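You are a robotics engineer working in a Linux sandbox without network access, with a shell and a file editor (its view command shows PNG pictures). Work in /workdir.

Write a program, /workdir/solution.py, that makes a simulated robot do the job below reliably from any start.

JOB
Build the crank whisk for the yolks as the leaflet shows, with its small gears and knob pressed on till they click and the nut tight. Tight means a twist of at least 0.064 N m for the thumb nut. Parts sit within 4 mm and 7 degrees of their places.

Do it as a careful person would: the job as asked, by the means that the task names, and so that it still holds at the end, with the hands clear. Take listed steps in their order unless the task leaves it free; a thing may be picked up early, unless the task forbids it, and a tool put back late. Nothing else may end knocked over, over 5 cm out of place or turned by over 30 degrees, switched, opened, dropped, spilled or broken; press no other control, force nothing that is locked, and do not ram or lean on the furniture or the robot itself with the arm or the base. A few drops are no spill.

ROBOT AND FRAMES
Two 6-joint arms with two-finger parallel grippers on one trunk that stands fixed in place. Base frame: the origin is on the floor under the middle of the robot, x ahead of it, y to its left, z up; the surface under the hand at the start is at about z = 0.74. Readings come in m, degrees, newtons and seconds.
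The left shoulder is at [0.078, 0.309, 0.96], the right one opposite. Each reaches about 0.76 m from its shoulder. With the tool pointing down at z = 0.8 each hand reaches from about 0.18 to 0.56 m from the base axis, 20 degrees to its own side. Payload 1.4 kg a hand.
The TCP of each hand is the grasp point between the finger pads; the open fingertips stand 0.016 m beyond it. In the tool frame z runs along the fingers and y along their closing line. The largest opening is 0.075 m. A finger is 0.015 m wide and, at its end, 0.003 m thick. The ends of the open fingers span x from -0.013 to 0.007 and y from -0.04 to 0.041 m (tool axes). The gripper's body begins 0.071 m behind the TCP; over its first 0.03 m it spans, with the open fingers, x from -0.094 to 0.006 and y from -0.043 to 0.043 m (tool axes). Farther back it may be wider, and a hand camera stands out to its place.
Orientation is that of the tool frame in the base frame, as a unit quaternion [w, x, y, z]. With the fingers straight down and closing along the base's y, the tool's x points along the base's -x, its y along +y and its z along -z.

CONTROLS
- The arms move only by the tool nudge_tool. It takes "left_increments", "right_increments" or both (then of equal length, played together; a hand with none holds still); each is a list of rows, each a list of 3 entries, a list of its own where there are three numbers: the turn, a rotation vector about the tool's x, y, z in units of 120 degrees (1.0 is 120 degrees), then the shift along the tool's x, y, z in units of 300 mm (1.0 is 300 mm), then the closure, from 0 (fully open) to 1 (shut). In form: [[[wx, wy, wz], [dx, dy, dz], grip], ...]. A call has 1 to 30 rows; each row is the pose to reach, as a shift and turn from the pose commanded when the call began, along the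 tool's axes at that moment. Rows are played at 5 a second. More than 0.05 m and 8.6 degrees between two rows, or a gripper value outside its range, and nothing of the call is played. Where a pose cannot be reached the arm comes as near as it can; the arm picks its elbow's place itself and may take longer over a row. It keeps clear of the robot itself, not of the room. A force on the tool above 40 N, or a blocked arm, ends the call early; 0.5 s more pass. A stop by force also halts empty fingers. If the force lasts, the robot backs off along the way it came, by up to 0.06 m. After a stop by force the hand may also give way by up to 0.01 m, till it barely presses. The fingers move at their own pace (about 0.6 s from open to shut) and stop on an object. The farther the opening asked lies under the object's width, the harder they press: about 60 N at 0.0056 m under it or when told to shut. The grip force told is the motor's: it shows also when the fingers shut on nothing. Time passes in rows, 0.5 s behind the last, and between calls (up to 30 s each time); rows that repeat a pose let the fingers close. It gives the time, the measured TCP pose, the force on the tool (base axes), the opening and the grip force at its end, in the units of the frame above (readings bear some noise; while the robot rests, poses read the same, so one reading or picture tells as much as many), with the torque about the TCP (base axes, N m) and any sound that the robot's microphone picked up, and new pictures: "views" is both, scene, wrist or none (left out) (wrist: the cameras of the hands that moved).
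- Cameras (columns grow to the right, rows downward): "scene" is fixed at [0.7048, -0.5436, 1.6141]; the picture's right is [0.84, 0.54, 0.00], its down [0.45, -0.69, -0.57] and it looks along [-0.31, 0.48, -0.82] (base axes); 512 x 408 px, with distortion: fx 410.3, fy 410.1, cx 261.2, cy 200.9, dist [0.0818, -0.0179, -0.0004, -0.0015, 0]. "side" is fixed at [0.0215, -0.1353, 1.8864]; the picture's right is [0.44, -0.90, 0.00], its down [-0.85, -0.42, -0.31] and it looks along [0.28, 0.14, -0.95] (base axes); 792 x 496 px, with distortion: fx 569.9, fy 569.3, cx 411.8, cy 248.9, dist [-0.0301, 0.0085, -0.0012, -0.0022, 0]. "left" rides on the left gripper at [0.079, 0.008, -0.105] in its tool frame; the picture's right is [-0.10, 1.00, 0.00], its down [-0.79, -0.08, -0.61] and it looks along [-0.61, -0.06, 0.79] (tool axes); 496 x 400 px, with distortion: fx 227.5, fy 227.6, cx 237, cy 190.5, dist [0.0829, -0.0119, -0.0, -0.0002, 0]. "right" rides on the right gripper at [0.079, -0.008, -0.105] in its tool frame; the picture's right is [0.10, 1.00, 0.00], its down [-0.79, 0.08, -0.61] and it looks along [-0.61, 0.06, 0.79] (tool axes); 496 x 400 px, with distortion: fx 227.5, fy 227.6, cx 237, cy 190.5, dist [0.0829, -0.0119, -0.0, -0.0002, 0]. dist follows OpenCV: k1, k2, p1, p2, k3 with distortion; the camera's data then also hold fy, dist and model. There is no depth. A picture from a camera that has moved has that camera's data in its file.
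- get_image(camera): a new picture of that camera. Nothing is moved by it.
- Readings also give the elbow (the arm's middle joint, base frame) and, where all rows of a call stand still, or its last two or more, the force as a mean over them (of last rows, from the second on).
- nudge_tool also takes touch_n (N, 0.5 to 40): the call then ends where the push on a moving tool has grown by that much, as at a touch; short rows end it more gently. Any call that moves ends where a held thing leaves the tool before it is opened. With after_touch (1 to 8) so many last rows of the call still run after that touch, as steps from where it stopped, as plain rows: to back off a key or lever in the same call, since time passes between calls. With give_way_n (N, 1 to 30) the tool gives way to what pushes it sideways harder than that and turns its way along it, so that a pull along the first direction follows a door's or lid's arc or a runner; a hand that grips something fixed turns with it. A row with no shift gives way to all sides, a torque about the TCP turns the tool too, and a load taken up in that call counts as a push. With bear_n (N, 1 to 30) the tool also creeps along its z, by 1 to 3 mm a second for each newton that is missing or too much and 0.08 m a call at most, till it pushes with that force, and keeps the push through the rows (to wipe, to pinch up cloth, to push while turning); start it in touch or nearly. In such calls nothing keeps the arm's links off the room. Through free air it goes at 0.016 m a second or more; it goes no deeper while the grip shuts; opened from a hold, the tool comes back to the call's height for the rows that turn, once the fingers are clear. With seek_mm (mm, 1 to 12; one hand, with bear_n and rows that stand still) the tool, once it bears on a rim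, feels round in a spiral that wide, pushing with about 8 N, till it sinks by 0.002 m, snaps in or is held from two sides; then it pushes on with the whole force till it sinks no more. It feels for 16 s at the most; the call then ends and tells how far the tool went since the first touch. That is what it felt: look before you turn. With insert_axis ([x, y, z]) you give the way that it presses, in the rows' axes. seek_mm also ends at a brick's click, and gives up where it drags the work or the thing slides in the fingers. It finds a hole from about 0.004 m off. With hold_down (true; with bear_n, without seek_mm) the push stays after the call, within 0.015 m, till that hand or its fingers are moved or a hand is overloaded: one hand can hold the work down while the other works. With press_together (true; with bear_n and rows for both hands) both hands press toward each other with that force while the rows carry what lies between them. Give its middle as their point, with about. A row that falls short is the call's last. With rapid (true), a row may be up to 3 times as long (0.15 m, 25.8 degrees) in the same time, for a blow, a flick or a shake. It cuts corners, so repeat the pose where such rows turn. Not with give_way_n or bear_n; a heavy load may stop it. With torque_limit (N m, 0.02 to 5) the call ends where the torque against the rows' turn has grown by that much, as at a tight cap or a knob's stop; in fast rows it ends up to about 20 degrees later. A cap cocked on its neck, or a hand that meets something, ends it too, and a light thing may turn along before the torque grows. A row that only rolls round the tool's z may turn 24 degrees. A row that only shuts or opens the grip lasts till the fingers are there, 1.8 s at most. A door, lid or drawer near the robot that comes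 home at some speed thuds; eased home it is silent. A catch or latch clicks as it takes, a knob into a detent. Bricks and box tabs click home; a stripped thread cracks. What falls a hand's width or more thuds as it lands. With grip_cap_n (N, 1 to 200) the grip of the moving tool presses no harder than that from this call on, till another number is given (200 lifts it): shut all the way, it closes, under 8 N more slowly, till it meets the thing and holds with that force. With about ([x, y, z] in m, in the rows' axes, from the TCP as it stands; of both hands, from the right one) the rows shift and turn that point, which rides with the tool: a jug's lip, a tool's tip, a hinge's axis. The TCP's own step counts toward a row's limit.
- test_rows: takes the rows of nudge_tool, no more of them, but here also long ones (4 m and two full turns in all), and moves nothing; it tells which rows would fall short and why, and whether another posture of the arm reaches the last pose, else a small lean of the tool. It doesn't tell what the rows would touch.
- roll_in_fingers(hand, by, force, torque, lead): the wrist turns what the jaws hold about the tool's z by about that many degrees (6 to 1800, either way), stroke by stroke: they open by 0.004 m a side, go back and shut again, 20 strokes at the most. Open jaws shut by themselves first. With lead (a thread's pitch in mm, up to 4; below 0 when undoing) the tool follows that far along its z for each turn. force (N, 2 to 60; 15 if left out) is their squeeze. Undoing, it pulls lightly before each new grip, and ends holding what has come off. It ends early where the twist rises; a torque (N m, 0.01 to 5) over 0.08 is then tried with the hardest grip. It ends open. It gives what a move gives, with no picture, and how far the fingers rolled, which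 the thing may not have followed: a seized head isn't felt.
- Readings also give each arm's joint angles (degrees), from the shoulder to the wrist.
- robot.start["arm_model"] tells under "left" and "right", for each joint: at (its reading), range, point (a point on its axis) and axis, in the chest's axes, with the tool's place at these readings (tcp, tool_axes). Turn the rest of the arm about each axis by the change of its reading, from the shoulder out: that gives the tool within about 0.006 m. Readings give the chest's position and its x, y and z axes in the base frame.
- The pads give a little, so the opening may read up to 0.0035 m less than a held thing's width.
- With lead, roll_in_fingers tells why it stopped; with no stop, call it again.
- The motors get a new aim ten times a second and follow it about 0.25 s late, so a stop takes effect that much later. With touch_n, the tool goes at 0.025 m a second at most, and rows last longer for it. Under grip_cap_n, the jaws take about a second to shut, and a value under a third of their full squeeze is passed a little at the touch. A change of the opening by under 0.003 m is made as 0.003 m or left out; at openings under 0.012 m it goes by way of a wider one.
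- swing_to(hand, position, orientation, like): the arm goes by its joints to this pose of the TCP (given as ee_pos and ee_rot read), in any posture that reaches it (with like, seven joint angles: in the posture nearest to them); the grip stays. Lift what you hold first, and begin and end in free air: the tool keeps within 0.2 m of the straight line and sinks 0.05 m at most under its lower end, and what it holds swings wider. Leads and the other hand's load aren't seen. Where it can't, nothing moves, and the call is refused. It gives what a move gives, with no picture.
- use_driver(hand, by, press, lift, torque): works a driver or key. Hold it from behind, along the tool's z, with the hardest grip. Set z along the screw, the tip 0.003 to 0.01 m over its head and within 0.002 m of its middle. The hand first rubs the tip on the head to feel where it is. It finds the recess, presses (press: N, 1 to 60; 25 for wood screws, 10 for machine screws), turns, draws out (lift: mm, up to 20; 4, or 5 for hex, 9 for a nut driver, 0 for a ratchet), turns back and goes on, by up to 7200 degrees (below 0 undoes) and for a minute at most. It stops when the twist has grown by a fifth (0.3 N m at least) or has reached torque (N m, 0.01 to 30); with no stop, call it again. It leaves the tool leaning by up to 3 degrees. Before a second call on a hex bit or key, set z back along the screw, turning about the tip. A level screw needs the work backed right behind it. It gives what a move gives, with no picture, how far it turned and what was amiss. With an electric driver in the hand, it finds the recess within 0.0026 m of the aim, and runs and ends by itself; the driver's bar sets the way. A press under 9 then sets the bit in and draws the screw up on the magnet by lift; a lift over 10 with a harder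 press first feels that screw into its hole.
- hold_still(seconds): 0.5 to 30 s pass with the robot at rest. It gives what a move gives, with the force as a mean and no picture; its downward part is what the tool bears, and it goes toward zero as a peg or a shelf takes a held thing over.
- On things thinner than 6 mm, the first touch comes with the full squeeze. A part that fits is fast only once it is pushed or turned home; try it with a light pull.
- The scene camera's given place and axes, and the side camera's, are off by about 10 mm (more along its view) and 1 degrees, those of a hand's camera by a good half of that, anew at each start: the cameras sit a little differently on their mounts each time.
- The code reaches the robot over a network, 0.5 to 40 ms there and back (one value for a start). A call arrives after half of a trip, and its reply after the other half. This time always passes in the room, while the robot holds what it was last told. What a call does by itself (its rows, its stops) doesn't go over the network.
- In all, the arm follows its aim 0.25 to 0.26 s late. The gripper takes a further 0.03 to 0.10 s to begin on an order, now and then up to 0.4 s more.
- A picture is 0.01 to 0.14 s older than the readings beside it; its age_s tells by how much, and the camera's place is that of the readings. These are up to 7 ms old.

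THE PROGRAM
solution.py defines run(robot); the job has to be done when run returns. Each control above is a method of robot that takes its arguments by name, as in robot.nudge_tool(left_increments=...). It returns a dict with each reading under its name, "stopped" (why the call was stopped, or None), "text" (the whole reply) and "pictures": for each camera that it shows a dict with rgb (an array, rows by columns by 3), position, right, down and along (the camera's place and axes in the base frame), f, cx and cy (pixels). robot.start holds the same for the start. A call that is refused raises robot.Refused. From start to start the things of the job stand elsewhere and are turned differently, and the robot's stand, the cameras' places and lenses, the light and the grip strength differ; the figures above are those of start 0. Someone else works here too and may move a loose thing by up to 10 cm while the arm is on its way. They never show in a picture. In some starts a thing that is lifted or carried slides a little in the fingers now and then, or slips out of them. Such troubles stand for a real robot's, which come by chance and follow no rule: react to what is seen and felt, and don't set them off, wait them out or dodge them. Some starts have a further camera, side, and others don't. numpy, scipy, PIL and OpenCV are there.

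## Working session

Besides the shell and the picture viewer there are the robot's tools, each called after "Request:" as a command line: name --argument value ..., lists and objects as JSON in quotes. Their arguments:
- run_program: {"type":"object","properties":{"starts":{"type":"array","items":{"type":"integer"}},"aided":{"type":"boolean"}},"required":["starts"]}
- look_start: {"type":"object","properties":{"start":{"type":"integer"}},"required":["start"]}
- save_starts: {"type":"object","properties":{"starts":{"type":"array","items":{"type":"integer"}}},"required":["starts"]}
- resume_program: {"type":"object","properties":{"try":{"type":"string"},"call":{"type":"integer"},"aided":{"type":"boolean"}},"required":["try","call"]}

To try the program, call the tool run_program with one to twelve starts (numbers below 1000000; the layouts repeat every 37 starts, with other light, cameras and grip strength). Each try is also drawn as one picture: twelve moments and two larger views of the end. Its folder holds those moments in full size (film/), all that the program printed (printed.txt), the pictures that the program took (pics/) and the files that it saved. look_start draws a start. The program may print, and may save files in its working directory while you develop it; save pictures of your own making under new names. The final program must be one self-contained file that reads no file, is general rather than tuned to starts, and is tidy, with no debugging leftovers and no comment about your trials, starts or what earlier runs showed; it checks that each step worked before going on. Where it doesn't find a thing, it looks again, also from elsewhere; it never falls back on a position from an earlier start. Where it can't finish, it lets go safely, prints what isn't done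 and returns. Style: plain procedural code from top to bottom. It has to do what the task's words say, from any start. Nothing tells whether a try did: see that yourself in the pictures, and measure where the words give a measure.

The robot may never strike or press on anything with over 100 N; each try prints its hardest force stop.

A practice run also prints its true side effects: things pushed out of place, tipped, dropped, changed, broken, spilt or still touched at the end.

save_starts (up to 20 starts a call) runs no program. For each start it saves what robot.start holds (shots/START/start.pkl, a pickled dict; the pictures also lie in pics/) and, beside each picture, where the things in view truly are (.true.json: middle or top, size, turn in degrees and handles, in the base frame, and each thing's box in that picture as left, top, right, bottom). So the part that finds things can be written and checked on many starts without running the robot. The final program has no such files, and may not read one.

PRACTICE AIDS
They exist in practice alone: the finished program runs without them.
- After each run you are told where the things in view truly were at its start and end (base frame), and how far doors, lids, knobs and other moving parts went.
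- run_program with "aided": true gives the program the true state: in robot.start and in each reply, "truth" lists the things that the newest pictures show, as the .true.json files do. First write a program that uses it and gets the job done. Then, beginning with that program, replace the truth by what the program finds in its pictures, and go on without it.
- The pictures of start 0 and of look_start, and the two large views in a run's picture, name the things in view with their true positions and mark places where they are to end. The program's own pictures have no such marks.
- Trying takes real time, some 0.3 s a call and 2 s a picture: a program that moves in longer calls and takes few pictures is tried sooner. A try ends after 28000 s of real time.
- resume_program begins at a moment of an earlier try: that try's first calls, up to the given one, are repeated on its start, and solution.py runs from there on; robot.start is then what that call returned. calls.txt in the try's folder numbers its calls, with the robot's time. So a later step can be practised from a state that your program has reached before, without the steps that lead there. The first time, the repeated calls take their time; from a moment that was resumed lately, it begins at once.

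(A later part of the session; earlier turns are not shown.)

```bash
cd /workdir && cat src/h_grip.py src/i_carry.py
```

```text
# How each part is gripped and fitted, in kg, mm and degrees. width: between the pads; stretches: heights where the
# pads may touch; lean: how far the fingers may point off its axis; round: whether its turn is of no matter;
# tip: how far it may lean when let go and still come to rest as meant; rise: from how high over its seat it is
# lowered; entry: the height where it begins to fit closely; rest: the height where it stays till pressed or turned.
HANDLING = {
    "bowl": dict(mass=0.44, width=5.5, stretches=[(72, 89)], lean=36, round=False, tip=0, rise=40, entry=0, rest=0),
    "beater": dict(mass=0.02, width=5.3, stretches=[(72, 97), (2, 18)], lean=126, round=True, tip=0, rise=92, entry=19, rest=0),
    "lid": dict(mass=0.16, width=9.6, stretches=[(30, 68)], lean=72, round=False, tip=0, rise=45, entry=25, rest=0),
    "small gear": dict(mass=0.005, width=23, stretches=[(0.5, 10)], lean=168, round=True, tip=40, rise=30, entry=10, rest=0.5),
    "drive gear": dict(mass=0.04, width=20.5, stretches=[(11, 36)], lean=96, round=True, tip=36, rise=80, entry=64, rest=0),
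    "cover": dict(mass=0.06, width=34, stretches=[(22, 35)], lean=72, round=False, tip=0, rise=76, entry=18, rest=0),
    "crank": dict(mass=0.03, width=30, stretches=[(0.5, 15.5)], lean=72, round=False, tip=0, rise=42, entry=16, rest=0),
    "nut": dict(mass=0.01, width=24.6, stretches=[(3, 14.9)], lean=168, round=True, tip=40, rise=25, entry=6.5, rest=0),
    "knob": dict(mass=0.01, width=24.6, stretches=[(21, 33)], lean=168, round=True, tip=0, rise=36, entry=17, rest=1),
}
HOVER = 0.045
TIP = np.array([0.0005, 0, 0.016])
NUT_FOOT = np.array([-0.001, 0, 0.0213])
NUT_PUSH, NUT_TWIST = 8.0, 0.13
THREAD, PITCH = 2160, 0.001
CRANK_TURN = -55


def opening(kind):
    """How wide the fingers open to take a part or to let it go."""
    return {"bowl": 0.03, "beater": 0.02}.get(kind, HANDLING[kind]["width"] / 1000 + 0.012)


def grasp_table(kind):
    """Tool poses in a part's frame, by way of holding and by turn round the part, with their costs."""
    spec = HANDLING[kind]
    if "grasps" in spec:
        return spec["grasps"]
    poses, costs = [], []
    for low, high in spec["stretches"]:
        line = np.arange(low, high, 0.5)[:, None] * UP / 1000
        for lean in range(-spec["lean"], spec["lean"] + 1, 6):
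            R = tool_turn(0, lean)
            for station in np.linspace(low + 1, high - 1, 4):
                for depth in (3, 6, 10):
                    M = frame(R, (station * UP - R @ (-depth / 6, 0, 15.3 - depth)) / 1000)
                    x, _, z = 1000 * place(inverse(M), line).T
                    contact = 0.5 * ((z < 14.5) & (z > -10) & (x < 5.3) & (x > np.maximum(0.94 * z - 17.8, -12))).sum()
                    if contact >= 4:
                        poses.append(M)
                        costs.append(8 / min(contact, 14) + (lean / 60) ** 2 + 3 / depth * abs(R[0, 2]))
    if kind == "bowl":
        poses = frame(turn([-0.142, 0, 0]), (0, 0.0558, 0)) @ poses
    axis = np.r_[POST if kind in ("lid", "cover") else (0, 0), 0] / 1000
    poses = frame(turn(np.radians(np.arange(0, 360, 10))[:, None] * UP), axis) @ np.array(poses)[:, None]
    tried, rooms = poses[:, :1] if spec["round"] or kind == "bowl" else poses, []
    for balls in (hand_balls(opening(kind)), hand_balls(spec["width"] / 1000 + 0.005)):
        centres = balls[:, :3] @ np.swapaxes(tried[..., :3, :3], -1, -2) + tried[..., None, :3, 3]
        rooms.append(1000 * (cKDTree(SKINS[kind]).query(centres, distance_upper_bound=0.04)[0] - balls[:, 3]).min(-1))
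    costs = np.array(costs)[:, None] + np.where(np.min(rooms, 0) > 1, 1.5 / np.clip(rooms[0], 1, 5), np.inf) + np.zeros(36)
    usable = np.isfinite(costs).any(1)
    spec["grasps"] = poses[usable], costs[usable]
    return spec["grasps"]


def levelled(kind, pose):
    """A round part's pose, spun about its axis so that its y lies level."""
    if not HANDLING[kind]["round"] or abs(pose[2, 2]) > 0.999:
        return pose
    return pose @ frame(yaw_turn(heading(pose[2, :2])))


def pose_costs(hand, poses, gap, rise, tree):
    """What it costs to lower the tool by rise into each of some poses: the less room and reach to spare, the more.
    A pose that grazes something is a last resort."""
    costs = np.full(len(poses), np.inf)
    low, high = rough_joints(hand, poses), rough_joints(hand, shifted(poses, UP * rise))
    margin = np.minimum(joint_margin(low), joint_margin(high) + 1)
    good = np.flatnonzero(margin > 1.5)
    good = good[np.minimum(body_room(hand, low[good]), body_room(hand, high[good])) > 0]
    good = good[ball_room(*arm_balls(hand, low[good]), tree, 0.01) > 0.005]
    room, balls = np.full(len(poses), 0.008), hand_balls(gap)
    for height in (0, 0.008, 0.02, 0.04):
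        room[good] = np.minimum(room[good], hand_room(shifted(poses[good], UP * height), balls, tree, 0.008))
        good = good[room[good] > -0.001]
    margin, room = margin[good], 1000 * room[good]
    costs[good] = np.where(margin > 2.5, 6 / np.maximum(margin - 1.5, 1), 25 - 5 * margin)
    costs[good] += np.where(room > 0.4, 2.5 / np.maximum(room + 0.6, 1), 14 - 8 * room)
    return costs


def grasp_costs(hand, thing, pose, rise, partner=None):
    """The cost of each grasp of a thing at some pose; partner's costs tell which ways of holding are of use."""
    kind = thing["kind"]
    grasps, own = grasp_table(kind)
    poses, costs = levelled(kind, pose) @ grasps, np.full(own.shape, np.inf)
    wanted = np.isfinite(own) & (poses[..., 2, 2] < 0.05) & (np.abs(poses[..., 2, 1]) < 0.55)
    if partner is not None:
        wanted &= np.isfinite(partner.min(1, keepdims=True) if HANDLING[kind]["round"] else partner)
    if wanted.any():
        costs[wanted] = pose_costs(hand, poses[wanted], opening(kind), rise, obstacles(thing))
        costs[wanted] += 4 * poses[wanted][:, 2, 1] ** 2
    return costs


def with_leeway(costs, steps):
    """Costs of turns round a part, raised where the turns some steps to either side are worse."""
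    return sum(np.clip(np.roll(costs, step, -1), costs, costs + 8) for step in (-steps, 0, 0, steps)) / 4


def cheapest(kind, taking, leaving):
    """The cost and the index of the best grasp for taking a part at one place and leaving it at another."""
    if HANDLING[kind]["round"]:
        leaving = with_leeway(leaving, 1).min(1, keepdims=True)
    total = grasp_table(kind)[1] + taking + leaving
    return total.min(), np.unravel_index(total.argmin(), total.shape)


def clutter(*but):
    """A search tree, in plan, of all that stands on the table and the boards."""
    points = obstacles(*but).data
    return cKDTree(points[points[:, 2] > level_at(points, -0.001) + 0.003, :2])


def reach_of(hand, points):
    return np.linalg.norm((points - shoulder(hand))[..., :2], axis=-1)


def even_cells(radius, step=0.015):
    """Places on the table or on a board with level ground all round them."""
    cells = table_cells(step)
    cells = cells[on_table(cells, radius + 0.025)]
    levels = level_at(cells[:, None] + shift_grid(radius, radius / 4))
    cells[:, 2] = levels[:, 0]
    return cells[np.ptp(levels, axis=1) == 0]


def resting_places(hand, then, thing, count, border=0.06):
    """A few free places for a thing, handy for one hand and then for the next, and some border away from the table's
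    edges: its pose at rest in each, and the poses in which it may be let go there, with their extra costs."""
    kind, spec, random = thing["kind"], HANDLING[thing["kind"]], WORLD["random"]
    radius = 0.068 if kind in ("lid", "cover") else 0.055 if kind in ("beater", "crank", "drive gear") else 0.035
    cells, tree = even_cells(radius), clutter(thing)
    room = tree.query(cells[:, :2])[0] - radius
    cost = (np.maximum(reach_of(hand, cells) - 0.45, 0) + 1.3 * np.maximum(reach_of(then, cells) - 0.42, 0)
            + 2 * np.maximum(0.32 - cells[:, 0], 0) + 2 * np.maximum(0.07 - room, 0) + 0.02 * random.random(len(cells)))
    cost += 0.1 * ~on_table(cells, border)
    cost[room < 0.005] = np.inf
    upright = KINDS[kind]["rests"][0] == 0
    toppled = upright and thing["pose"][2, 2] < 0.6
    for _ in range(count):
        if not np.isfinite(cost).any():
            return
        spot = cells[cost.argmin()]
        cost[np.linalg.norm(cells - spot, axis=1) < 0.07] = np.inf
        yaws = np.arange(0, 360, 72) + 72 * random.random()
        tilts = [t for t in KINDS[kind]["rests"] if 0 < t < 170 and (toppled or not upright)] + [0] * upright
        for tilt in tilts:
            for yaw in yaws[:1] if spec["round"] and not tilt else yaws:
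                rest = set_down(kind, yaw_turn(yaw) @ turn([0, np.radians(tilt), 0]), spot)
                releases = [(0, rest)]
                if toppled and not tilt:
                    releases += [(2 * share, set_down(kind, yaw_turn(y) @ turn([0, np.radians(share * spec["tip"]), 0]), spot))
                                 for y in yaws for share in (0.5, 1)]
                if tree.query(place(rest, SKINS[kind][::5])[:, :2])[0].min() > 0.012:
                    yield rest, releases


def plan_grasp(thing, seat):
    """Choose a hand and a grasp to bring a thing to its seat, or first to a handier place, which is then given too."""
    kind, random = thing["kind"], WORLD["random"]
    grasps, rise = grasp_table(kind)[0], HANDLING[kind]["rise"] / 1000
    takes = {hand: grasp_costs(hand, thing, thing["pose"], HOVER) for hand in SIDE}
    seats = {hand: grasp_costs(hand, thing, seat, rise) for hand in SIDE}
    failures = WORLD["failures"]
    for hand in SIDE:
        takes[hand] += 0.5 * min(failures, 4) * (random.random((len(grasps), 1)) + random.random(36))
    options = [cheapest(kind, takes[hand], seats[hand]) + (hand, None) for hand in SIDE]
    direct = min(option[0] for option in options)  #dev
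    hand, then = (min(SIDE, key=lambda h: (costs[h] + grasp_table(kind)[1]).min()) for costs in (takes, seats))
    for enough, count in ((7 + failures, 3), (22, 12)):
        if min(option[0] for option in options) < enough:
            break
        for rest, releases in resting_places(hand, then, thing, count):
            later = min(cheapest(kind, grasp_costs(h, thing, rest, HOVER, seats[h]), seats[h])[0] for h in SIDE)
            for extra, release in releases:
                cost, index = cheapest(kind, takes[hand], grasp_costs(hand, thing, release, HOVER, takes[hand]))
                options.append((0.4 * cost + extra + min(later, 30) + 1 + 2 * thing.get("shifts", 0), index, hand, release))
    cost, index, hand, release = min(options, key=lambda option: option[0])
    if np.isinf(cost):
        raise Trouble(f"no way to take the {kind}")
    grasp = inverse(thing["pose"]) @ levelled(kind, thing["pose"]) @ grasps[index]
    note("plan", kind, hand, "direct", direct, "cost", cost, "lean", round(np.degrees(np.arctan2(grasps[index[0], 0, 0, 2], -grasps[index[0], 0, 2, 2]))), "take", takes[hand][index], "own", grasp_table(kind)[1][index], "stage" if release is not None else "")  #dev
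    return hand, grasp, release


def whisk_places(bowl):
    """Places for the bowl in which both hands can work on it freely, the best first, and no two much alike."""
    cells, tree = even_cells(0.064), clutter(bowl)
    cells = cells[tree.query(cells[:, :2])[0] > 0.082]
    poses = np.array([bowl["pose"]] + [frame(yaw_turn(yaw), cell) for cell in cells for yaw in range(0, 360, 30)])
    posts = (poses @ np.r_[np.array(POST) / 1000, 0, 1])[:, :3]
    handles = (poses @ (-0.115, 0, 0, 1))[:, :3]
    left, right = reach_of("left", posts), reach_of("right", posts)
    cost = (6 * np.maximum(np.minimum(left, right) - 0.41, 0) + 1.5 * np.maximum(right - 0.45, 0)
            + np.maximum(left - 0.47, 0) + 3 * np.maximum(0.33 - poses[:, 0, 3], 0)
            + 3 * np.maximum(0.12 - tree.query(poses[:, :2, 3])[0], 0) + np.maximum(0.1 - tree.query(handles[:, :2])[0], 0)
            + 0.15 * np.linalg.norm(poses[:, :3, 3] - bowl["pose"][:3, 3], axis=1) + 0.2 * (np.arange(len(poses)) > 0))
    for _ in range(min(25, len(poses))):
        best = cost.argmin()
        yield cost[best], poses[best]
        cost[(np.linalg.norm(handles - handles[best], axis=1) < 0.06) & (np.linalg.norm(posts - posts[best], axis=1) < 0.04)] += 0.1
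        cost[best] = np.inf


def taking_cost(thing, others):
    """The cost of the best grasp of a loose part among some other things, 15 at the most."""
    things, WORLD["things"] = WORLD["things"], others
    cost = min((grasp_costs(hand, thing, thing["pose"], HOVER) + grasp_table(thing["kind"])[1]).min() for hand in SIDE)
    WORLD["things"] = things
    return min(cost, 15)


def hindrance(bowl, pose):
    """How much harder the whisk, built in some pose, makes it to take the parts near it."""
    others, total = [thing for thing in WORLD["things"] if thing is not bowl], 0.0
    whisk = [dict(kind="bowl", pose=pose), dict(kind="lid", pose=shifted(pose, UP * 0.078))]
    for thing in others:
        if thing["kind"] in HANDLING and np.linalg.norm((thing["pose"] - pose)[:2, 3]) < 0.26:
            cost = taking_cost(thing, others + whisk[:1 if thing["kind"] in ("beater", "lid") else 2])
            if cost > 5:
                total += max(cost - max(taking_cost(thing, others), 5), 0)
    return total


def plan_bowl(bowl):
    """The hand, the grasp and the new pose for moving the bowl, or None if it may stay."""
    takes = {hand: grasp_costs(hand, bowl, bowl["pose"], HOVER) for hand in SIDE}
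    best, plan = np.inf, None
    for cost, pose in whisk_places(bowl):
        if cost > best - 0.03:
            break
        option = None
        if not np.array_equal(pose, bowl["pose"]):
            effort, index, hand = min(cheapest("bowl", takes[h], grasp_costs(h, bowl, pose, HOVER, takes[h])) + (h,) for h in SIDE)
            if effort > 6:
                continue
            option = hand, grasp_table("bowl")[0][index], pose
        base = cost  #dev
        cost += 0.05 * hindrance(bowl, pose)
        note("  place", base, cost, pose[:2, 3], heading(pose[:2, 0]))  #dev
        if cost < best:
            best, plan = cost, option
    return plan


def forget(thing):
    WORLD["things"][:] = [other for other in WORLD["things"] if other is not thing]


def seek(kind, around=None):
    """Search the table and the whisk for a missing part: first near a place, if one is given, then all over."""
    for radius, least in ((0.17, 0.75), (2, 0.7), (2, 0.2))[around is None:]:
        cells = table_cells(0.03)
        if radius < 1:
            cells = cells[np.linalg.norm((cells - around)[:, :2], axis=1) < radius]
        if kind in missing_kinds() and len(cells) and WORLD["sweeps"] < 12:
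            WORLD["sweeps"] += 0.25 if radius < 1 else 1
            find_parts(sweep(cells), cells.min(0)[:2] - 0.03, cells.max(0)[:2] + 0.03, least, 7)
            note("seek", radius, missing_kinds(), WORLD["fits"])  #dev
            if kind in missing_kinds() and built("bowl") and (radius > 1 or np.linalg.norm((deck()[0] - around)[:2]) < radius):
                search_whisk(kind)


def inspect(thing):
    """Fit a loose part anew in close pictures, and return these. If it is not there, it is sought instead."""
    kind, spot = thing["kind"], spot_of(thing["kind"], thing["pose"])
    views, covers = close_views(thing), covers_near(spot, thing)
    fits = [polish(kind, thing["pose"], views, covers)]
    if fits[0][0] < 1.3 or len(KINDS[kind]["rests"]) > 1:
        fits.append(locate(kind, views, spot, 0.03 if thing.get("unsettled") else 0.008, KINDS[kind]["rests"], covers))
    score, pose = max(fits, key=lambda fit: fit[0])
    thing.update(pose=pose, trust=score, unsettled=False, seen=WORLD["reply"]["time_s"])
    note("inspect", kind, [round(f[0], 2) for f in fits], "trust", thing["trust"], "moved", 1000 * (spot_of(kind, pose) - spot), "tilt", angle_between(pose[:3, 2], UP))  #dev
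    snap("inspect " + kind, views, [(kind, pose)])  #dev
    if score < max(0.75 - 0.08 * doubts_of(kind, pose), 0.55):
        WORLD["doubted"].append((kind, spot))
        forget(thing)
        seek(kind, spot)
        return None
    return views


def loose_parts():
    held = [id(arm["held"]) for arm in ARMS.values()]
    return [thing for thing in WORLD["things"] if thing["kind"] in KINDS and "level" not in thing and id(thing) not in held]


def recheck(point, reach, but=None, age=150):
    """Look again at the loose parts that may have been moved to within reach of a point, unless they were seen
    less than some seconds ago. True if all lie as known."""
    unmoved = True
    for thing in loose_parts():
        kind, spot = thing["kind"], spot_of(thing["kind"], thing["pose"])
        distance = np.linalg.norm((skin_points(kind, thing["pose"]) - point)[:, :2], axis=1).min()
        if thing is not but and distance < reach + 0.1 and WORLD["reply"]["time_s"] >= thing.get("seen", -age) + age:
            unmoved &= inspect(thing) is not None and np.linalg.norm(spot_of(kind, thing["pose"]) - spot) < 0.008
    return unmoved


def room_for(thing, pose):
    """Whether a place meant for a thing is still as free as it was thought to be."""
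    middle = spot_of(thing["kind"], pose)
    return recheck(middle, np.linalg.norm((skin_points(thing["kind"], pose) - middle)[:, :2], axis=1).max(), thing)


def go_to(hand, goal, **options):
    if not travel(hand, joints_for(hand, goal), **options):
        raise Trouble(f"the {hand} hand finds no way")


def settle(hand, goal, tolerance=0.0006, free=True):
    """Bring the tool exactly to a pose."""
    for _ in range(4):
        if move(hand, goal, free=free)["stopped"]:
            raise Trouble(f"the {hand} hand was stopped: {WORLD['reply']['stopped']}")
        if np.linalg.norm((tool(hand) - goal)[:3, 3]) < tolerance:
            break


def lower(hand, goal, heights, speed=0.006):
    """Go down to a pose by way of some heights over it. False if something holds the tool up."""
    WORLD["place"] = goal[:3, 3]
    for height in heights:
        for extra in (0, 0.002, 0.005):
            if move(hand, shifted(goal, UP * (height - extra)), speed, free=height > 0.005 and not extra)["stopped"]:
                raise Trouble(f"the {hand} hand was stopped: {WORLD['reply']['stopped']}")
            over = tool(hand)[2, 3] - goal[2, 3] - height
            if not 0.0025 < over < 0.01:
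                break
        if over > 0.0025:
            note("held up at", height, 1000 * (tool(hand) - goal)[:3, 3])  #dev
            return False
    return True


def lift(hand, height):
    """Go straight up as far as the arm allows, by height at the most."""
    poses = shifted(np.tile(tool(hand), (8, 1, 1)), np.arange(1, 9)[:, None] * UP * height / 8)
    count = np.cumprod(joint_margin(joints_for(hand, poses)) > 0.5).sum()
    return move(hand, poses[max(count, 1) - 1], 0.01)


def let_go(hand):
    """Open the fingers a little and leave what they held where it is."""
    arm = ARMS[hand]
    thing = arm["held"]
    thing["pose"] = tool(hand) @ arm["hold"]
    unloaded = arm["aim"] - load_lead(hand, arm["q"])
    play_rows(hand, [unloaded] * 5, [arm["grip"]] * 2 + [grip_for(opening(thing["kind"]))] * 3)
    arm["held"] = None


def still_held(hand):
    arm = ARMS[hand]
    width = HANDLING[arm["held"]["kind"]]["width"] / 1000
    return min(0.4 * width - 0.0012, width - 0.006) < arm["gap"] < width + 0.005 and arm["gap"] >= width - 0.0048


def pick(hand, thing, grasp, views):
    """Take a thing with a grasp, after a last look from above it, and lift it."""
    arm, kind = ARMS[hand], thing["kind"]
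    hover = HOVER + 0.05 * (on_deck(spot_of(kind, thing["pose"])) and not built("lid"))
    set_grip(hand, grip_for(opening(kind)))
    go_to(hand, shifted(thing["pose"] @ grasp, UP * hover), rest=2)
    pose, last, covers = thing["pose"], look_past(hand), covers_near(thing["pose"][:3, 3], thing)
    note("in sight", in_sight(thing, last))  #dev
    if in_sight(thing, last) > 0.5:
        pose = fit_pose(SHAPES[kind], pose, [last] + views, [1, 1, 0.3, 1, 1, 1], covers, (3, 2, 1.5))
        pose = apparent_pose(SHAPES[kind], pose, last, 2.0, 0.3, covers)
        note("hover", kind, shown(kind, pose, [last], covers), 1000 * (pose - thing["pose"])[:3, 3])  #dev
        snap("hover " + kind, [last], [(kind, pose)])  #dev
        if shown(kind, pose, [last], covers) < 0.55:
            raise Trouble(f"the {kind} is no longer where it was")
    thing["unsettled"], goal = True, pose @ grasp
    if not lower(hand, goal, (0.025, 0.008)):
        raise Trouble(f"something is in the way to the {kind}")
    settle(hand, shifted(goal, UP * 0.008), 0.001)
    if not lower(hand, goal, (0,), 0.004):
        raise Trouble(f"the fingers do not get round the {kind}")
    if np.linalg.norm((tool(hand) - goal)[:3, 3] + 0.0005 * UP) > 0.001:
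        settle(hand, shifted(goal, -0.0005 * UP), 0.001, False)
    if np.linalg.norm((tool(hand) - goal)[:3, 3]) > 0.004:
        raise Trouble(f"something pushes the fingers off the {kind}")
    shut_on(hand, HANDLING[kind]["width"] / 1000)
    if np.linalg.norm((tool(hand) - goal)[:3, 3]) > 0.008:
        set_grip(hand, grip_for(opening(kind)))
        raise Trouble(f"the fingers have met something other than the {kind}")
    hold = inverse(tool(hand)) @ pose
    centred = (inverse(grasp) - hold)[1, 3]
    arm.update(held=thing, hold=shifted(hold, (0, centred, 0)))
    note("gripped", kind, "gap", 1000 * arm["gap"], arm["squeeze"], "off", 1000 * (tool(hand) - goal)[:3, 3])  #dev
    if not still_held(hand) or lift(hand, hover)["stopped"] or not still_held(hand):
        raise Trouble(f"the {kind} is not in the fingers")


def carry_goal(hand, pose, rise):
    """The cost and the pose of the best way for the tool to lower what it holds into a pose."""
    arm = ARMS[hand]
    kind, hold, spins = arm["held"]["kind"], arm["hold"], np.zeros(1)
    if HANDLING[kind]["round"]:
        hold, spins = hold @ frame(yaw_turn(heading(hold[1, :2]) - 90)), np.arange(0, 360, 5)
    goals = levelled(kind, pose) @ frame(turn(np.radians(spins)[:, None] * UP)) @ inverse(hold)
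    costs = with_leeway(pose_costs(hand, goals, opening(kind), rise, obstacles()), 1) + 4 * goals[:, 2, 1] ** 2
    if np.isinf(costs).all():
        q = rough_joints(hand, goals)
        rooms = [joint_margin(q), joint_margin(rough_joints(hand, shifted(goals, UP * rise))) + 1,
                 500 * body_room(hand, q) + 1, 500 * ball_room(*arm_balls(hand, q), obstacles(), 0.01),
                 1000 * hand_room(goals, hand_balls(arm["gap"]), obstacles()) + 2]
        costs = 100 + goals[:, 2, 2] - np.minimum(rooms, 3).min(0) - 0.1 * np.minimum(rooms, 6).sum(0)
    return costs.min(), goals[costs.argmin()]


def put(hand, pose):
    """Set what a hand holds down in a pose."""
    thing, goal = ARMS[hand]["held"], carry_goal(hand, pose, HOVER)[1]
    go_to(hand, shifted(goal, UP * HOVER))
    if lower(hand, goal, (0.02, 0.006)):
        lower(hand, goal, (-0.001,), 0.003)
    note("put", thing["kind"], 1000 * (tool(hand) - goal)[:3, 3], "gap", 1000 * ARMS[hand]["gap"])  #dev
    let_go(hand)
    if 1 < angle_between(pose[:3, 2], UP) < 45:
        thing["pose"] = set_down(thing["kind"], np.eye(3), spot_of(thing["kind"], thing["pose"]))
    lift(hand, HOVER + 0.02)


def put_aside(hand):
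    """Set what a hand holds down in any free place."""
    thing = ARMS[hand]["held"]
    for _ in range(2):
        thing["pose"], options = tool(hand) @ ARMS[hand]["hold"], []
        for rest, releases in resting_places(hand, hand, thing, 4, 0.12):
            as_held = set_down(thing["kind"], thing["pose"][:3, :3], spot_of(thing["kind"], rest))
            releases += [(extra + 3, shifted(pose, UP * 0.005)) for extra, pose in releases] + [(20, as_held)]
            options += [(extra + carry_goal(hand, pose, HOVER)[0], pose) for extra, pose in releases]
        if not options:
            raise Trouble(f"there is no free place for the {thing['kind']}")
        pose = min(options, key=lambda option: option[0])[1]
        try:
            if not free_hands() or room_for(thing, pose):
                break
        except Trouble:
            break
    put(hand, pose)


def put_here(hand):
    """Lower what a hand holds till something bears it, and let it go."""
    arm = ARMS[hand]
    drop = place(tool(hand) @ arm["hold"], SKINS[arm["held"]["kind"]])[:, 2].min() - TABLE
    lower(hand, shifted(tool(hand), -UP * drop), np.arange(0, drop, 0.005)[::-1])
    let_go(hand)
    lift(hand, HOVER)


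def loose(kind):
    """The best known loose part of a kind; it is sought if there is none."""
    for _ in range(2):
        things = [thing for thing in loose_parts() if thing["kind"] == kind]
        if things:
            return max(things, key=lambda thing: thing["trust"] + thing.get("shifts", 0) + 5 * on_deck(spot_of(kind, thing["pose"])))
        seek(kind)
    raise Trouble(f"no {kind} is to be seen")


def wire_grasp(beater):
    """The cost, the hand and the grasp of the best way to pinch one of a lying beater's upper wires."""
    leans = np.array([(180 * flip, pitch, roll) for flip in (0, 1) for pitch in range(-40, 41, 10) for roll in range(-30, 31, 10)])
    inward = frame(turn([0, -np.pi / 2, 0]), (0.0187, 0, 0.039)) @ frame(Rotation.from_euler("ZYX", leans, degrees=True).as_matrix())
    grasps = np.concatenate([frame(yaw_turn(30 + 60 * k)) @ inward @ frame(p=(0.001, 0, -0.0093)) for k in range(6)])
    poses = beater["pose"] @ grasps
    awkward = np.tile(((leans[:, 1:] / (40, 25)) ** 2).sum(1), 6) + 50 * (poses[:, 2, 2] > -0.6)
    costs = {hand: pose_costs(hand, poses, opening("beater"), 2 * HOVER, obstacles(beater)) + awkward for hand in SIDE}
    return min((costs[hand].min(), hand, grasps[costs[hand].argmin()]) for hand in SIDE)


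def fish_out(beater, views):
    """Take a beater whose shank is hemmed in by a wire instead and lay it down elsewhere, or first one that stands in
    the way in the bowl. False if there is no need or no way."""
    in_bowl = on_deck(spot_of("beater", beater["pose"]))
    if taking_cost(beater, WORLD["things"]) < (8 if in_bowl else 15):
        return False
    cost, hand, grasp = wire_grasp(beater)
    note("fish", hand, cost)  #dev
    if cost > 12 and in_bowl and built("beater"):
        beater = built("beater")[0]
        views = close_views(beater)
        hand, grasp, _ = plan_grasp(beater, next(resting_places(hand, hand, beater, 1))[0])
        del beater["level"]
    elif cost > 25:
        return False
    pick(hand, beater, grasp, views)
    put_aside(hand)
    return True


def fetch(kind, seat):
    """Take a part so that it can be brought to its seat, by way of handier places if need be. Returns the hand."""
    for _ in range(8):
        thing = loose(kind)
        WORLD["place"] = spot_of(kind, thing["pose"])
        views = inspect(thing)
        if views and not (kind == "beater" and fish_out(thing, views)):
            hand, grasp, release = plan_grasp(thing, seat)
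            if release is None:
                pick(hand, thing, grasp, views)
                return hand
            if room_for(thing, release):
                pick(hand, thing, grasp, views)
                put(hand, release)
                thing["shifts"] = thing.get("shifts", 0) + 1
    raise Trouble(f"the {kind} cannot be taken the right way round")
```

```bash
cd /workdir && cat src/j_seat.py src/k_fit.py
```

```text
def in_mm(x, y, z, yaw=0.0):
    return frame(yaw_turn(yaw), np.array([x, y, z]) / 1000)


def built(kind=None):
    """The parts that are in their seats; these alone have a level, the height at which they belong."""
    return [thing for thing in WORLD["things"] if "level" in thing and kind in (None, thing["kind"])]


def move_whisk(base, pose):
    """Note that one part of the whisk stands in a new pose, and with it all that it bears or holds fast."""
    change = pose @ inverse(base["pose"])
    for thing in {"crank": [base] + built("knob"), "cover": [base]}.get(base["kind"], built()):
        thing["pose"] = pose if thing is base else change @ thing["pose"]


def align_views(solids, pose, views, doubt, covers):
    """Correct each camera's place, which may be some mm off, by where it shows a thing."""
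    shifts = []  #dev
    for view in views:
        seen = apparent_pose(solids, pose, view, doubt, 0.7 * doubt, covers)
        view["camera"] = pose @ inverse(seen) @ view["camera"]
        shifts.append((1000 * (seen - pose)[:3, 3]).round(1).tolist())  #dev
    return shifts  #dev


def sight_base(base, views):
    """Fit a part of the whisk anew, and correct each camera's place by it. Returns how well it shows."""
    if base["kind"] == "crank":
        return sight_crank(views) if sight_base(built("lid")[0], views) > 0.4 else 0.0
    casings = [kind for kind in CASINGS if built(kind) and base["kind"] == "lid"]
    solids = sum((CASINGS[kind] for kind in casings), SHAPES[base["kind"]])
    covers = [cover for cover in covers_near(base["pose"][:3, 3], base) if not any(cover[0] is SHAPES[kind] for kind in casings)]
    before = base["pose"]  #dev
    upright = frame(yaw_turn(heading(base["pose"][:2, 0])), np.r_[base["pose"][:2, 3], base["level"]])
    spread = [2.5, 2.5, 0.05, 0.02, 0.02, 3]
    pose = track_pose(solids, upright, views, spread, covers)
    if base["kind"] == "lid":
        others = [pose @ frame(yaw_turn(yaw)) for yaw in np.r_[-24:-4:3, 6:25:3]]
        other = fit_pose(solids, search_pose(solids, others, views, shift_grid(0.001, 0.001), 1.0, covers)[0][1], views, spread, covers)
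        if support(solids, other, views, covers) > 1.05 * support(solids, pose, views, covers):
            pose = other
    move_whisk(base, pose)
    shifts = (  #dev
    align_views(solids, base["pose"], views, 1.2, covers)
    )  #dev
    note("  base", base["kind"], support(solids, base["pose"], views, covers) / KINDS[base["kind"]]["support"], (twist_between(before, base["pose"]) * np.r_[[1000] * 3, [57.3] * 3])[[0, 1, 5]], shifts)  #dev
    return support(solids, base["pose"], views, covers) / KINDS[base["kind"]]["support"]


def sight_part(thing, base):
    """Fit a part on the whisk anew in close pictures. False if it does not show there."""
    kind, solids, views = thing["kind"], SHAPES[thing["kind"]], close_views(thing, 35)
    sight_base(base, views)
    covers = covers_near(thing["pose"][:3, 3], thing)
    pose = hunt_pose(solids, thing["pose"], views, [1, 1, 1.5, 2, 2, 3], covers)
    pose = fit_pose(solids, pose, views, [2, 2, 2, 2, 2, 5], covers, (3, 2, 1.5))
    note("sight", kind, shown(kind, pose, views, covers), 1000 * (inverse(base["pose"]) @ pose)[:3, 3])  #dev
    snap("check " + kind, views, [(kind, pose), (base["kind"], base["pose"])])  #dev
    if shown(kind, pose, views, covers) < 0.5:
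        return False
    thing["pose"] = pose
    return True


def sight_crank(views):
    """Fit the crank anew, however far it has turned on the lid's post. Returns how well it shows."""
    crank, solids = built("crank")[0], SHAPES["crank"]
    post, own = built("lid")[0]["pose"] @ in_mm(*POST, 51.5), frame(crank["pose"][:3, :3])
    covers = covers_near(post[:3, 3], crank)
    spread, start = [0.6, 0.6, 0.3, 0.8, 0.8, 2.5], shifted(own, post[:3, 3])
    pose = track_pose(solids, start, views, spread, covers)
    if shown("crank", pose, views, covers) < 0.85:
        covers = [cover for cover in covers if cover[0] is not SHAPES["knob"] or not built("knob")]
        poses = [shifted(frame(yaw_turn(yaw)) @ own, post[:3, 3]) for yaw in range(0, 360, 3)]
        others = [track_pose(solids, other, views, spread, covers)
                  for _, other in search_pose(solids, poses, views, np.zeros((1, 3)), 1.0, covers)[:3]]
        pose = max([pose] + others, key=lambda option: support(solids, option, views, covers) * (1.1 if option is pose else 1))
    move_whisk(crank, pose)
    shifts = (  #dev
    align_views(solids, pose, views, 1.2, covers)
    )  #dev
    note("  base crank", np.array([shown("crank", pose, [v], covers) for v in views]), Rotation.from_matrix((inverse(post) @ pose)[:3, :3]).as_euler("ZYX", degrees=True), shifts)  #dev
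    return shown("crank", pose, views, covers)


def fit_hold(hand, views, doubt):
    """Fit how a hand holds its part; doubt is how many mm it may have slid. Returns how well it shows."""
    arm, back = ARMS[hand], inverse(tool(hand))
    kind, hold = arm["held"]["kind"], arm["hold"]
    solids = SHAPES[kind]
    covers = [(shape, back @ pose) for shape, pose in covers_near(tool(hand)[:3, 3], arm["held"])]
    for view in views:
        edge_field(view)
    views = [dict(view, camera=back @ view["camera"]) for view in views]
    for _ in range(2 if doubt > 1 else 0):
        hold = hunt_pose(solids, hold, views, [doubt, 0.6, doubt, 1.5, 2 * doubt, 1.5], covers, 0.01 * UP)
        if KINDS[kind]["repeat"] < 360:
            hold = search_pose(solids, hold @ frame(spins(kind)), views, np.zeros((1, 3)), 0.0)[0][1]
    hold = track_pose(solids, hold, views, [1.5, 1.2, 1.5, 2, 3, 2], covers, 0.01 * UP)
    score = shown(kind, hold, views, covers)
    note("  hold", kind, score, twist_between(arm["hold"], hold) * np.r_[[1000] * 3, [57.3] * 3])  #dev
    arm["hold"], arm["held"]["pose"] = hold, tool(hand) @ hold
    return score


def seat_goal(hand, base, seat):
    """The tool pose that brings the held part home; a round part keeps its present turn."""
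    arm = ARMS[hand]
    pose = base["pose"] @ seat
    if HANDLING[arm["held"]["kind"]]["round"]:
        pose = pose @ frame(yaw_turn(heading((inverse(pose) @ tool(hand) @ arm["hold"])[:2, 0])))
    return pose @ inverse(arm["hold"])


def seat_error(thing, base, seat):
    """How far a part is from its seat: aside and above in mm, tilted and turned in degrees."""
    M = inverse(base["pose"] @ seat) @ thing["pose"]
    turned = 0.0 if HANDLING[thing["kind"]]["round"] else heading(M[:2, 0])
    return np.array([1000 * np.linalg.norm(M[:2, 3]), 1000 * M[2, 3], angle_between(M[:3, 2], UP), turned])


def sight_seat(hand, base, doubt):
    """Measure the whisk and the held part with both cameras. Returns how well each shows."""
    arm, watcher = ARMS[hand], OTHER[hand]
    thing = arm["held"]
    if not still_held(hand):
        raise Trouble(f"the {thing['kind']} has slipped out of the fingers")
    thing["pose"] = tool(hand) @ arm["hold"]
    distance = np.linalg.norm((tool(hand) - tool(watcher) @ camera_mount(watcher))[:3, 3])
    views = [look_past(hand), look_past(watcher, distance + 0.012)]
    scores = sight_base(base, views), fit_hold(hand, views, doubt)
    snap("seat " + thing["kind"], views, [(thing["kind"], thing["pose"]), (base["kind"], base["pose"])], thing["pose"][:3, 3] + UP * 0.005, 0.16 if thing["kind"] in ("lid", "cover") else 0.09)  #dev
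    return scores


def find_whisk():
    """Search the table for the whisk where it no longer shows in its place. Returns how far it has moved."""
    main = (built("lid") or built("bowl"))[0]
    kind, spot = main["kind"], spot_of(main["kind"], main["pose"])
    cells = table_cells(0.03)
    views = sweep(cells[np.linalg.norm((cells - spot)[:, :2], axis=1) < 0.18] * (1, 1, 0) + spot * UP)
    views = sorted(views, key=lambda view: np.linalg.norm(view["camera"][:3, 3] - spot))
    poses = [shifted(frame(yaw_turn(yaw), main["pose"][:3, 3]), d) for d in shift_grid(0.1, 0.04)
             for yaw in heading(main["pose"][:2, 0]) + np.arange(-40, 41, 10)]
    ranked = search_pose(SHAPES[kind], poses, views[:4], shift_grid(0.03, 0.004), 2.0)
    poses = [hunt_pose(SHAPES[kind], pose, views, [3, 3, 0.5, 0.3, 0.3, 8]) for _, pose in ranked[:5]] + [main["pose"]]
    move_whisk(main, max(poses, key=lambda pose: support(SHAPES[kind], pose, views)))
    note("find whisk", 1000 * (spot_of(kind, main["pose"]) - spot))  #dev
    sight_base(main, close_views(main))
    return np.linalg.norm(spot_of(kind, main["pose"]) - spot)


def search_whisk(kind):
    """Look for a missing part on the whisk's deck and on the way into its seat, and add it to the known things."""
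    main = (built("lid") or built("bowl"))[0]
    views = close_views(main, 70) + close_views(main, 50)
    sight_base(main, views)
    middle, covers = deck()[0], covers_near(deck()[0])
    fits = [locate(kind, views, middle + d, 0.025, KINDS[kind]["rests"], covers) for d in shift_grid(0.035, 0.035)]
    wanted, base, seat = WORLD["step"]
    for height in (0, 0.5, 1) if kind == wanted else ():
        pose = shifted(base["pose"] @ seat, UP * height * HANDLING[kind]["entry"] / 1000)
        for _ in range(2):
            pose = hunt_pose(SHAPES[kind], pose, views, [2, 2, 3, 3, 3, 8], covers)
            if KINDS[kind]["repeat"] < 360:
                pose = search_pose(SHAPES[kind], pose @ frame(spins(kind)), views, shift_grid(0.001, 0.001), 0.0, covers)[0][1]
        pose = fit_pose(SHAPES[kind], pose, views, [2, 2, 2, 3, 3, 5], covers, (3, 2, 1.5))
        fits.append((trust(kind, pose, views, covers), pose))
    things = [dict(kind=kind, pose=pose, trust=score * 0.8 ** doubts_of(kind, pose)) for score, pose in fits]
    things = [thing for thing in things if all(overlap(thing, twin) < 0.5 for twin in built(kind))]
    note("search whisk", kind, np.array([f[0] for f in fits]), len(things))  #dev
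    for thing in sorted(things, key=lambda entry: -entry["trust"])[:1]:
        snap("deck " + kind, views, [(kind, thing["pose"])])  #dev
        if thing["trust"] > 0.7:
            WORLD["things"].append(thing)
            if kind == wanted and (np.abs(seat_error(thing, base, seat)) < (3.5, 3, 7, 25)).all():
                thing.update(level=base["level"] + seat[2, 3], seat=seat)
                WORLD["clicked"] = False


def watch(hand, goal, seat_pose):
    """Bring the other hand's camera to see the held part enter its seat, from the side."""
    arm = ARMS[hand]
    thing, spec = arm["held"], HANDLING[arm["held"]["kind"]]
    near = shifted(goal, UP * (spec["entry"] + 4) / 1000)
    points = skin_points(thing["kind"], near @ arm["hold"], 80)
    points = np.r_[points[np.argsort(points[:, 2])[:50]], [seat_pose[:3, 3] + UP * spec["entry"] / 1000] * 15]
    beside = [joints_for(hand, pose) for pose in (near, goal, shifted(goal, UP * (spec["rise"] / 1000 + 0.02)))]
    distance = 0.14 + 0.45 * np.ptp(SKINS[thing["kind"]], axis=0).max()
    peer([OTHER[hand]], points, distance, 30, near @ camera_mount(hand), thing, beside)


def hover_over(hand, base, seat):
    """Carry the held part to high over its seat and measure both. Returns the tool pose that brings it home."""
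    arm = ARMS[hand]
    kind, hold = arm["held"]["kind"], arm["hold"]
    rise = HANDLING[kind]["rise"] / 1000
    goal = carry_goal(hand, base["pose"] @ seat, rise)[1]
    go_to(hand, shifted(goal, UP * rise))
    watch(hand, goal, base["pose"] @ seat)
    base_shown, part_shown = sight_seat(hand, base, 2.5)
    if part_shown < 0.7:
        arm["hold"] = hold
        base_shown, part_shown = sight_seat(hand, base, 6)
    if part_shown < 0.5:
        raise Trouble(f"the {kind} does not sit right in the fingers")
    if base_shown < (0.7 if base["kind"] == "crank" else 0.4):
        raise Lost("the whisk is not where it was")
    return seat_goal(hand, base, seat)


def line_up(hand, base, seat):
    """Bring the held part to just over its seat, with the other hand's camera watching."""
    arm = ARMS[hand]
    kind = arm["held"]["kind"]
    rise, entry = HANDLING[kind]["rise"] / 1000, HANDLING[kind]["entry"] / 1000 + 0.004
    for last in (False, True):
        goal = hover_over(hand, base, seat)
        postures = joints_for(hand, np.array([goal, shifted(goal, UP * entry)]))
        note("  room", joint_margin(postures), 1000 * hand_room(goal[None], hand_balls(arm["gap"]), obstacles()), carry_goal(hand, base["pose"] @ seat, rise)[0])  #dev
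        if joint_margin(postures).min() > 0.5 and hand_room(goal[None], hand_balls(arm["gap"]), obstacles())[0] > -0.0025:
            break
        if last or carry_goal(hand, base["pose"] @ seat, rise)[0] > 30:
            raise Trouble(f"the {kind} cannot be brought home as it is held")
    if arms_apart(hand, postures).min() < 0.005:
        watch(hand, goal, base["pose"] @ seat)
    settle(hand, shifted(goal, UP * rise), 0.0015)
    if not lower(hand, goal, np.arange(entry, rise, 0.025)[::-1]):
        raise Trouble(f"something is in the way of the {kind}")


def aim(hand, base, seat):
    """Hold the part exactly over its seat, by sight."""
    arm = ARMS[hand]
    entry = UP * (HANDLING[arm["held"]["kind"]]["entry"] + 4) / 1000
    for _ in range(3):
        goal = shifted(seat_goal(hand, base, seat), entry)
        settle(hand, goal, 0.001)
        meant = goal @ arm["hold"], base["pose"]
        sight_seat(hand, base, 1)
        change = twist_between(meant[0], goal @ arm["hold"]) - twist_between(meant[1], base["pose"])
        note("  change", change * np.r_[[1000] * 3, [57.3] * 3])  #dev
        if np.linalg.norm(change[:2]) < 0.001 and np.linalg.norm(change[3:5]) < 0.02:
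            break
    settle(hand, shifted(seat_goal(hand, base, seat), entry))


def push_lead(hand, q, point, force):
    """How far the motors must aim beyond a posture to push down at a point with some force."""
    return -force * jacobian(hand, q, point)[2] / STIFFNESS


def press(hand, poses, point, force):
    """Pass some tool poses while the push at a point of the tool goes over to a new force."""
    arm = ARMS[hand]
    postures = joints_for(hand, np.array(poses))
    aims = np.array([q + arm["sag"] + load_lead(hand, q) + push_lead(hand, q, place(pose, point), force)
                     for q, pose in zip(postures, poses)])
    ramp = np.linspace(arm["aim"], aims[0], max(3, row_count(hand, arm["aim"], aims[0], 0.012)) + 1)[1:]
    return play_rows(hand, np.r_[ramp, aims], [arm["grip"]] * (len(ramp) + len(aims)))


def sink(hand, goal, height, rest):
    """Lower the tool in short steps from a height over a pose, till it is at rest or sticks. Returns its height."""
    target = height
    while height > rest + 0.002 and target > max(height - 0.008, rest - 0.005):
        target -= 0.004
        if move(hand, shifted(goal, UP * target), 0.002, free=False)["stopped"]:
            raise Trouble(f"the {hand} hand was stopped: {WORLD['reply']['stopped']}")
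        height = tool(hand)[2, 3] - goal[2, 3]
    note("  sink", 1000 * target, 1000 * height, 1000 * (tool(hand) - goal)[:2, 3])  #dev
    return height


def insert(hand, base, seat, spread):
    """Lower the held part into its seat. Where it meets the rim, it is tried round about, spread far off;
    where it jams, it is rocked. Returns how many mm it stays too high."""
    arm, goal = ARMS[hand], seat_goal(hand, base, seat)
    spec, foot = HANDLING[arm["held"]["kind"]], arm["hold"][:3, 3]
    entry, rest = spec["entry"] / 1000, spec["rest"] / 1000
    height = sink(hand, goal, entry + 0.004, rest)
    for angle in (0, 120, 240, 60, 180, 300):
        if height < entry - 0.003:
            break
        aside = shifted(goal, yaw_turn(angle) @ (spread, 0, 0))
        settle(hand, shifted(aside, UP * (height + 0.003)), 0.001)
        height = sink(hand, aside, height + 0.003, max(rest, entry - 0.008))
        if height < entry - 0.003:
            goal = aside
            height = sink(hand, goal, height, rest)
    for force in (3, 4, 6):
        if height > rest + 0.002:
            ring = [shifted(goal, yaw_turn(angle) @ (0.001 * force, 0, height)) for angle in range(0, 720, 60)]
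            press(hand, ring + [shifted(goal, UP * height)] * 2, foot, force)
            height = sink(hand, goal, tool(hand)[2, 3] - goal[2, 3], rest)
    press(hand, [shifted(goal, UP * max(min(height, rest + 0.01), rest))], foot, 3)
    press(hand, [shifted(goal, UP * (tool(hand) - goal)[2, 3])], foot, 0.5)
    sight_seat(hand, base, 1)
    note("insert", "error", seat_error(arm["held"], base, seat))  #dev
    return seat_error(arm["held"], base, seat)[1] - spec["rest"]


def click_home(hand, point, most=36):
    """Push down ever harder at a point of the tool, up to some force, till a click is heard.
    False if the push meets nothing."""
    here, borne = tool(hand), True
    if arms_apart(hand, ARMS[hand]["q"]) < 0.07:
        park(OTHER[hand])
    for force in (8, 13, 17, 21, 25, 29, 33, 36):
        if force > most or WORLD["clicked"] or press(hand, [here] * 2, point, force)["stopped"] or ARMS[hand]["barred"]:
            break
        note("  press", force, 1000 * (tool(hand) - here)[:3, 3])  #dev
        borne = force > 8 or (tool(hand) - here)[2, 3] > -0.008
        if not borne or np.linalg.norm((tool(hand) - here)[:2, 3]) > 0.012:
            break
    press(hand, [here], point, 0)
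    return borne


def tip_poses(point):
    """Tool poses, more or less upright, with the tips of the shut fingers at a point."""
    turns = np.array([tool_turn(yaw, lean) for lean in (0, 10, 20, 35) for yaw in range(0, 360, 15)])
    return frame(turns, point - turns @ TIP)


def handiest(goals, *but):
    """The hand and the index of the tool pose that is best reached with shut fingers, the more upright the better."""
    costs = np.array([pose_costs(hand, goals, 0.0, 0.03, obstacles(*but)) for hand in SIDE]) + 40 * (1 + goals[:, 2, 2])
    if np.isinf(costs).all():
        raise Trouble("no finger can reach the place to push")
    hand, index = np.unravel_index(costs.argmin(), costs.shape)
    return list(SIDE)[hand], index


def tamp(thing):
    """Press a part home from above, with the tips of shut fingers."""
    goals = tip_poses(place(thing["pose"], UP * SKINS[thing["kind"]][:, 2].max()))
    hand, best = handiest(goals, thing)
    set_grip(hand, 1.0)
    go_to(hand, shifted(goals[best], UP * 0.03))
    settle(hand, shifted(goals[best], UP * 0.005))
    lower(hand, goals[best], (0, -0.002), 0.002)
    click_home(hand, TIP)
    lift(hand, 0.04)


def twist_of(kind):
    """How many degrees the crank or the cover stands turned on the lid, or the lid on the bowl, from the way it belongs."""
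    bowl, lid, crank, cover = (built(name)[0] for name in ("bowl", "lid", "crank", "cover"))
    views = close_views(lid, 45)
    if sight_base(lid, views) < 0.4 or kind == "crank" and min(sight_crank(views), sight_crank(views)) < 0.6:
        raise Lost("the whisk is not where it was")
    if kind == "crank":
        note("crank twist", heading((inverse(lid["pose"]) @ crank["pose"])[:2, 0]) - CRANK_TURN, nut_truth(True))  #dev
        snap("crank twist", views, [("crank", crank["pose"]), ("lid", lid["pose"])])  #dev
        return wrap(heading((inverse(lid["pose"]) @ crank["pose"])[:2, 0]) - CRANK_TURN)
    thing, views = (cover, views) if kind == "cover" else (bowl, close_views(bowl, 15))
    covers = covers_near(thing["pose"][:3, 3], thing)
    for _ in range(2):
        thing["pose"] = track_pose(SHAPES[thing["kind"]], thing["pose"], views, [1.5, 1.5, 0.4, 0.02, 0.02, 6], covers)
    twist = heading((inverse(lid["pose"]) @ thing["pose"])[:2, 0])
    note(kind, "twist", twist if kind == "cover" else -twist, shown(thing["kind"], thing["pose"], views, covers), nut_truth(True))  #dev
    snap("twist", views, [(thing["kind"], thing["pose"]), ("lid", lid["pose"])])  #dev
    return twist if kind == "cover" else -twist


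def square(kind, levers, half_width, tolerance):
    """Push the crank, the cover or the lid back where it has crept round, with shut fingers. levers are places on it,
    just under the top of a handle of some half width."""
    bowl, thing, balls = built("bowl")[0], built(kind)[0], hand_balls(0.0)
    reach, short, meant = np.linalg.norm(levers[0][:2]), 0.0, None
    for _ in range(14):
        twist = twist_of(kind)
        if abs(twist) < tolerance:
            return
        if meant == 0:
            short, tolerance = (short + twist if short * twist >= 0 else 0.0), min(tolerance + 0.8, max(tolerance, 6))
        meant = twist - np.clip(twist, -22, 22)
        squared = thing["pose"] @ frame(yaw_turn(meant - twist))
        way = np.sign(twist) * squared[:3, :3] @ unit(np.cross(levers[0], UP))
        ends = np.concatenate([tip_poses(place(squared, lever)) for lever in levers])
        for M in ends:
            centres = place(M, balls[:, :3]) - place(M, TIP)
            M[:3, 3] -= way * (half_width + (centres @ way + balls[:, 3])[centres[:, 2] < 0.0105].max())
        ends = ends[hand_room(ends, balls, obstacles(thing, *built("knob"))) > 0.001]
        begins = shifted(ends, -way * (0.008 + 1.05 * reach * np.radians(abs(twist - meant))))
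        hand, best = handiest(begins)
        set_grip(hand, 1.0)
        go_to(hand, shifted(begins[best], UP * 0.03))
        if lower(hand, begins[best], (0.015, 0)):
            move(hand, shifted(ends[best], way * min(0.001 + reach * np.radians(abs(short)), 0.008)), 0.001, free=False)
            note("  push", hand, 1000 * (tool(hand) - ends[best])[:3, 3] @ way, short)  #dev
            move(hand, between(ends[best], begins[best], 0.5), 0.002, free=False)
            unmoved = bowl["pose"]
            move_whisk(thing, squared)
            bowl["pose"] = unmoved
        lift(hand, 0.04)
    raise Trouble(f"the {kind} stands turned")
```

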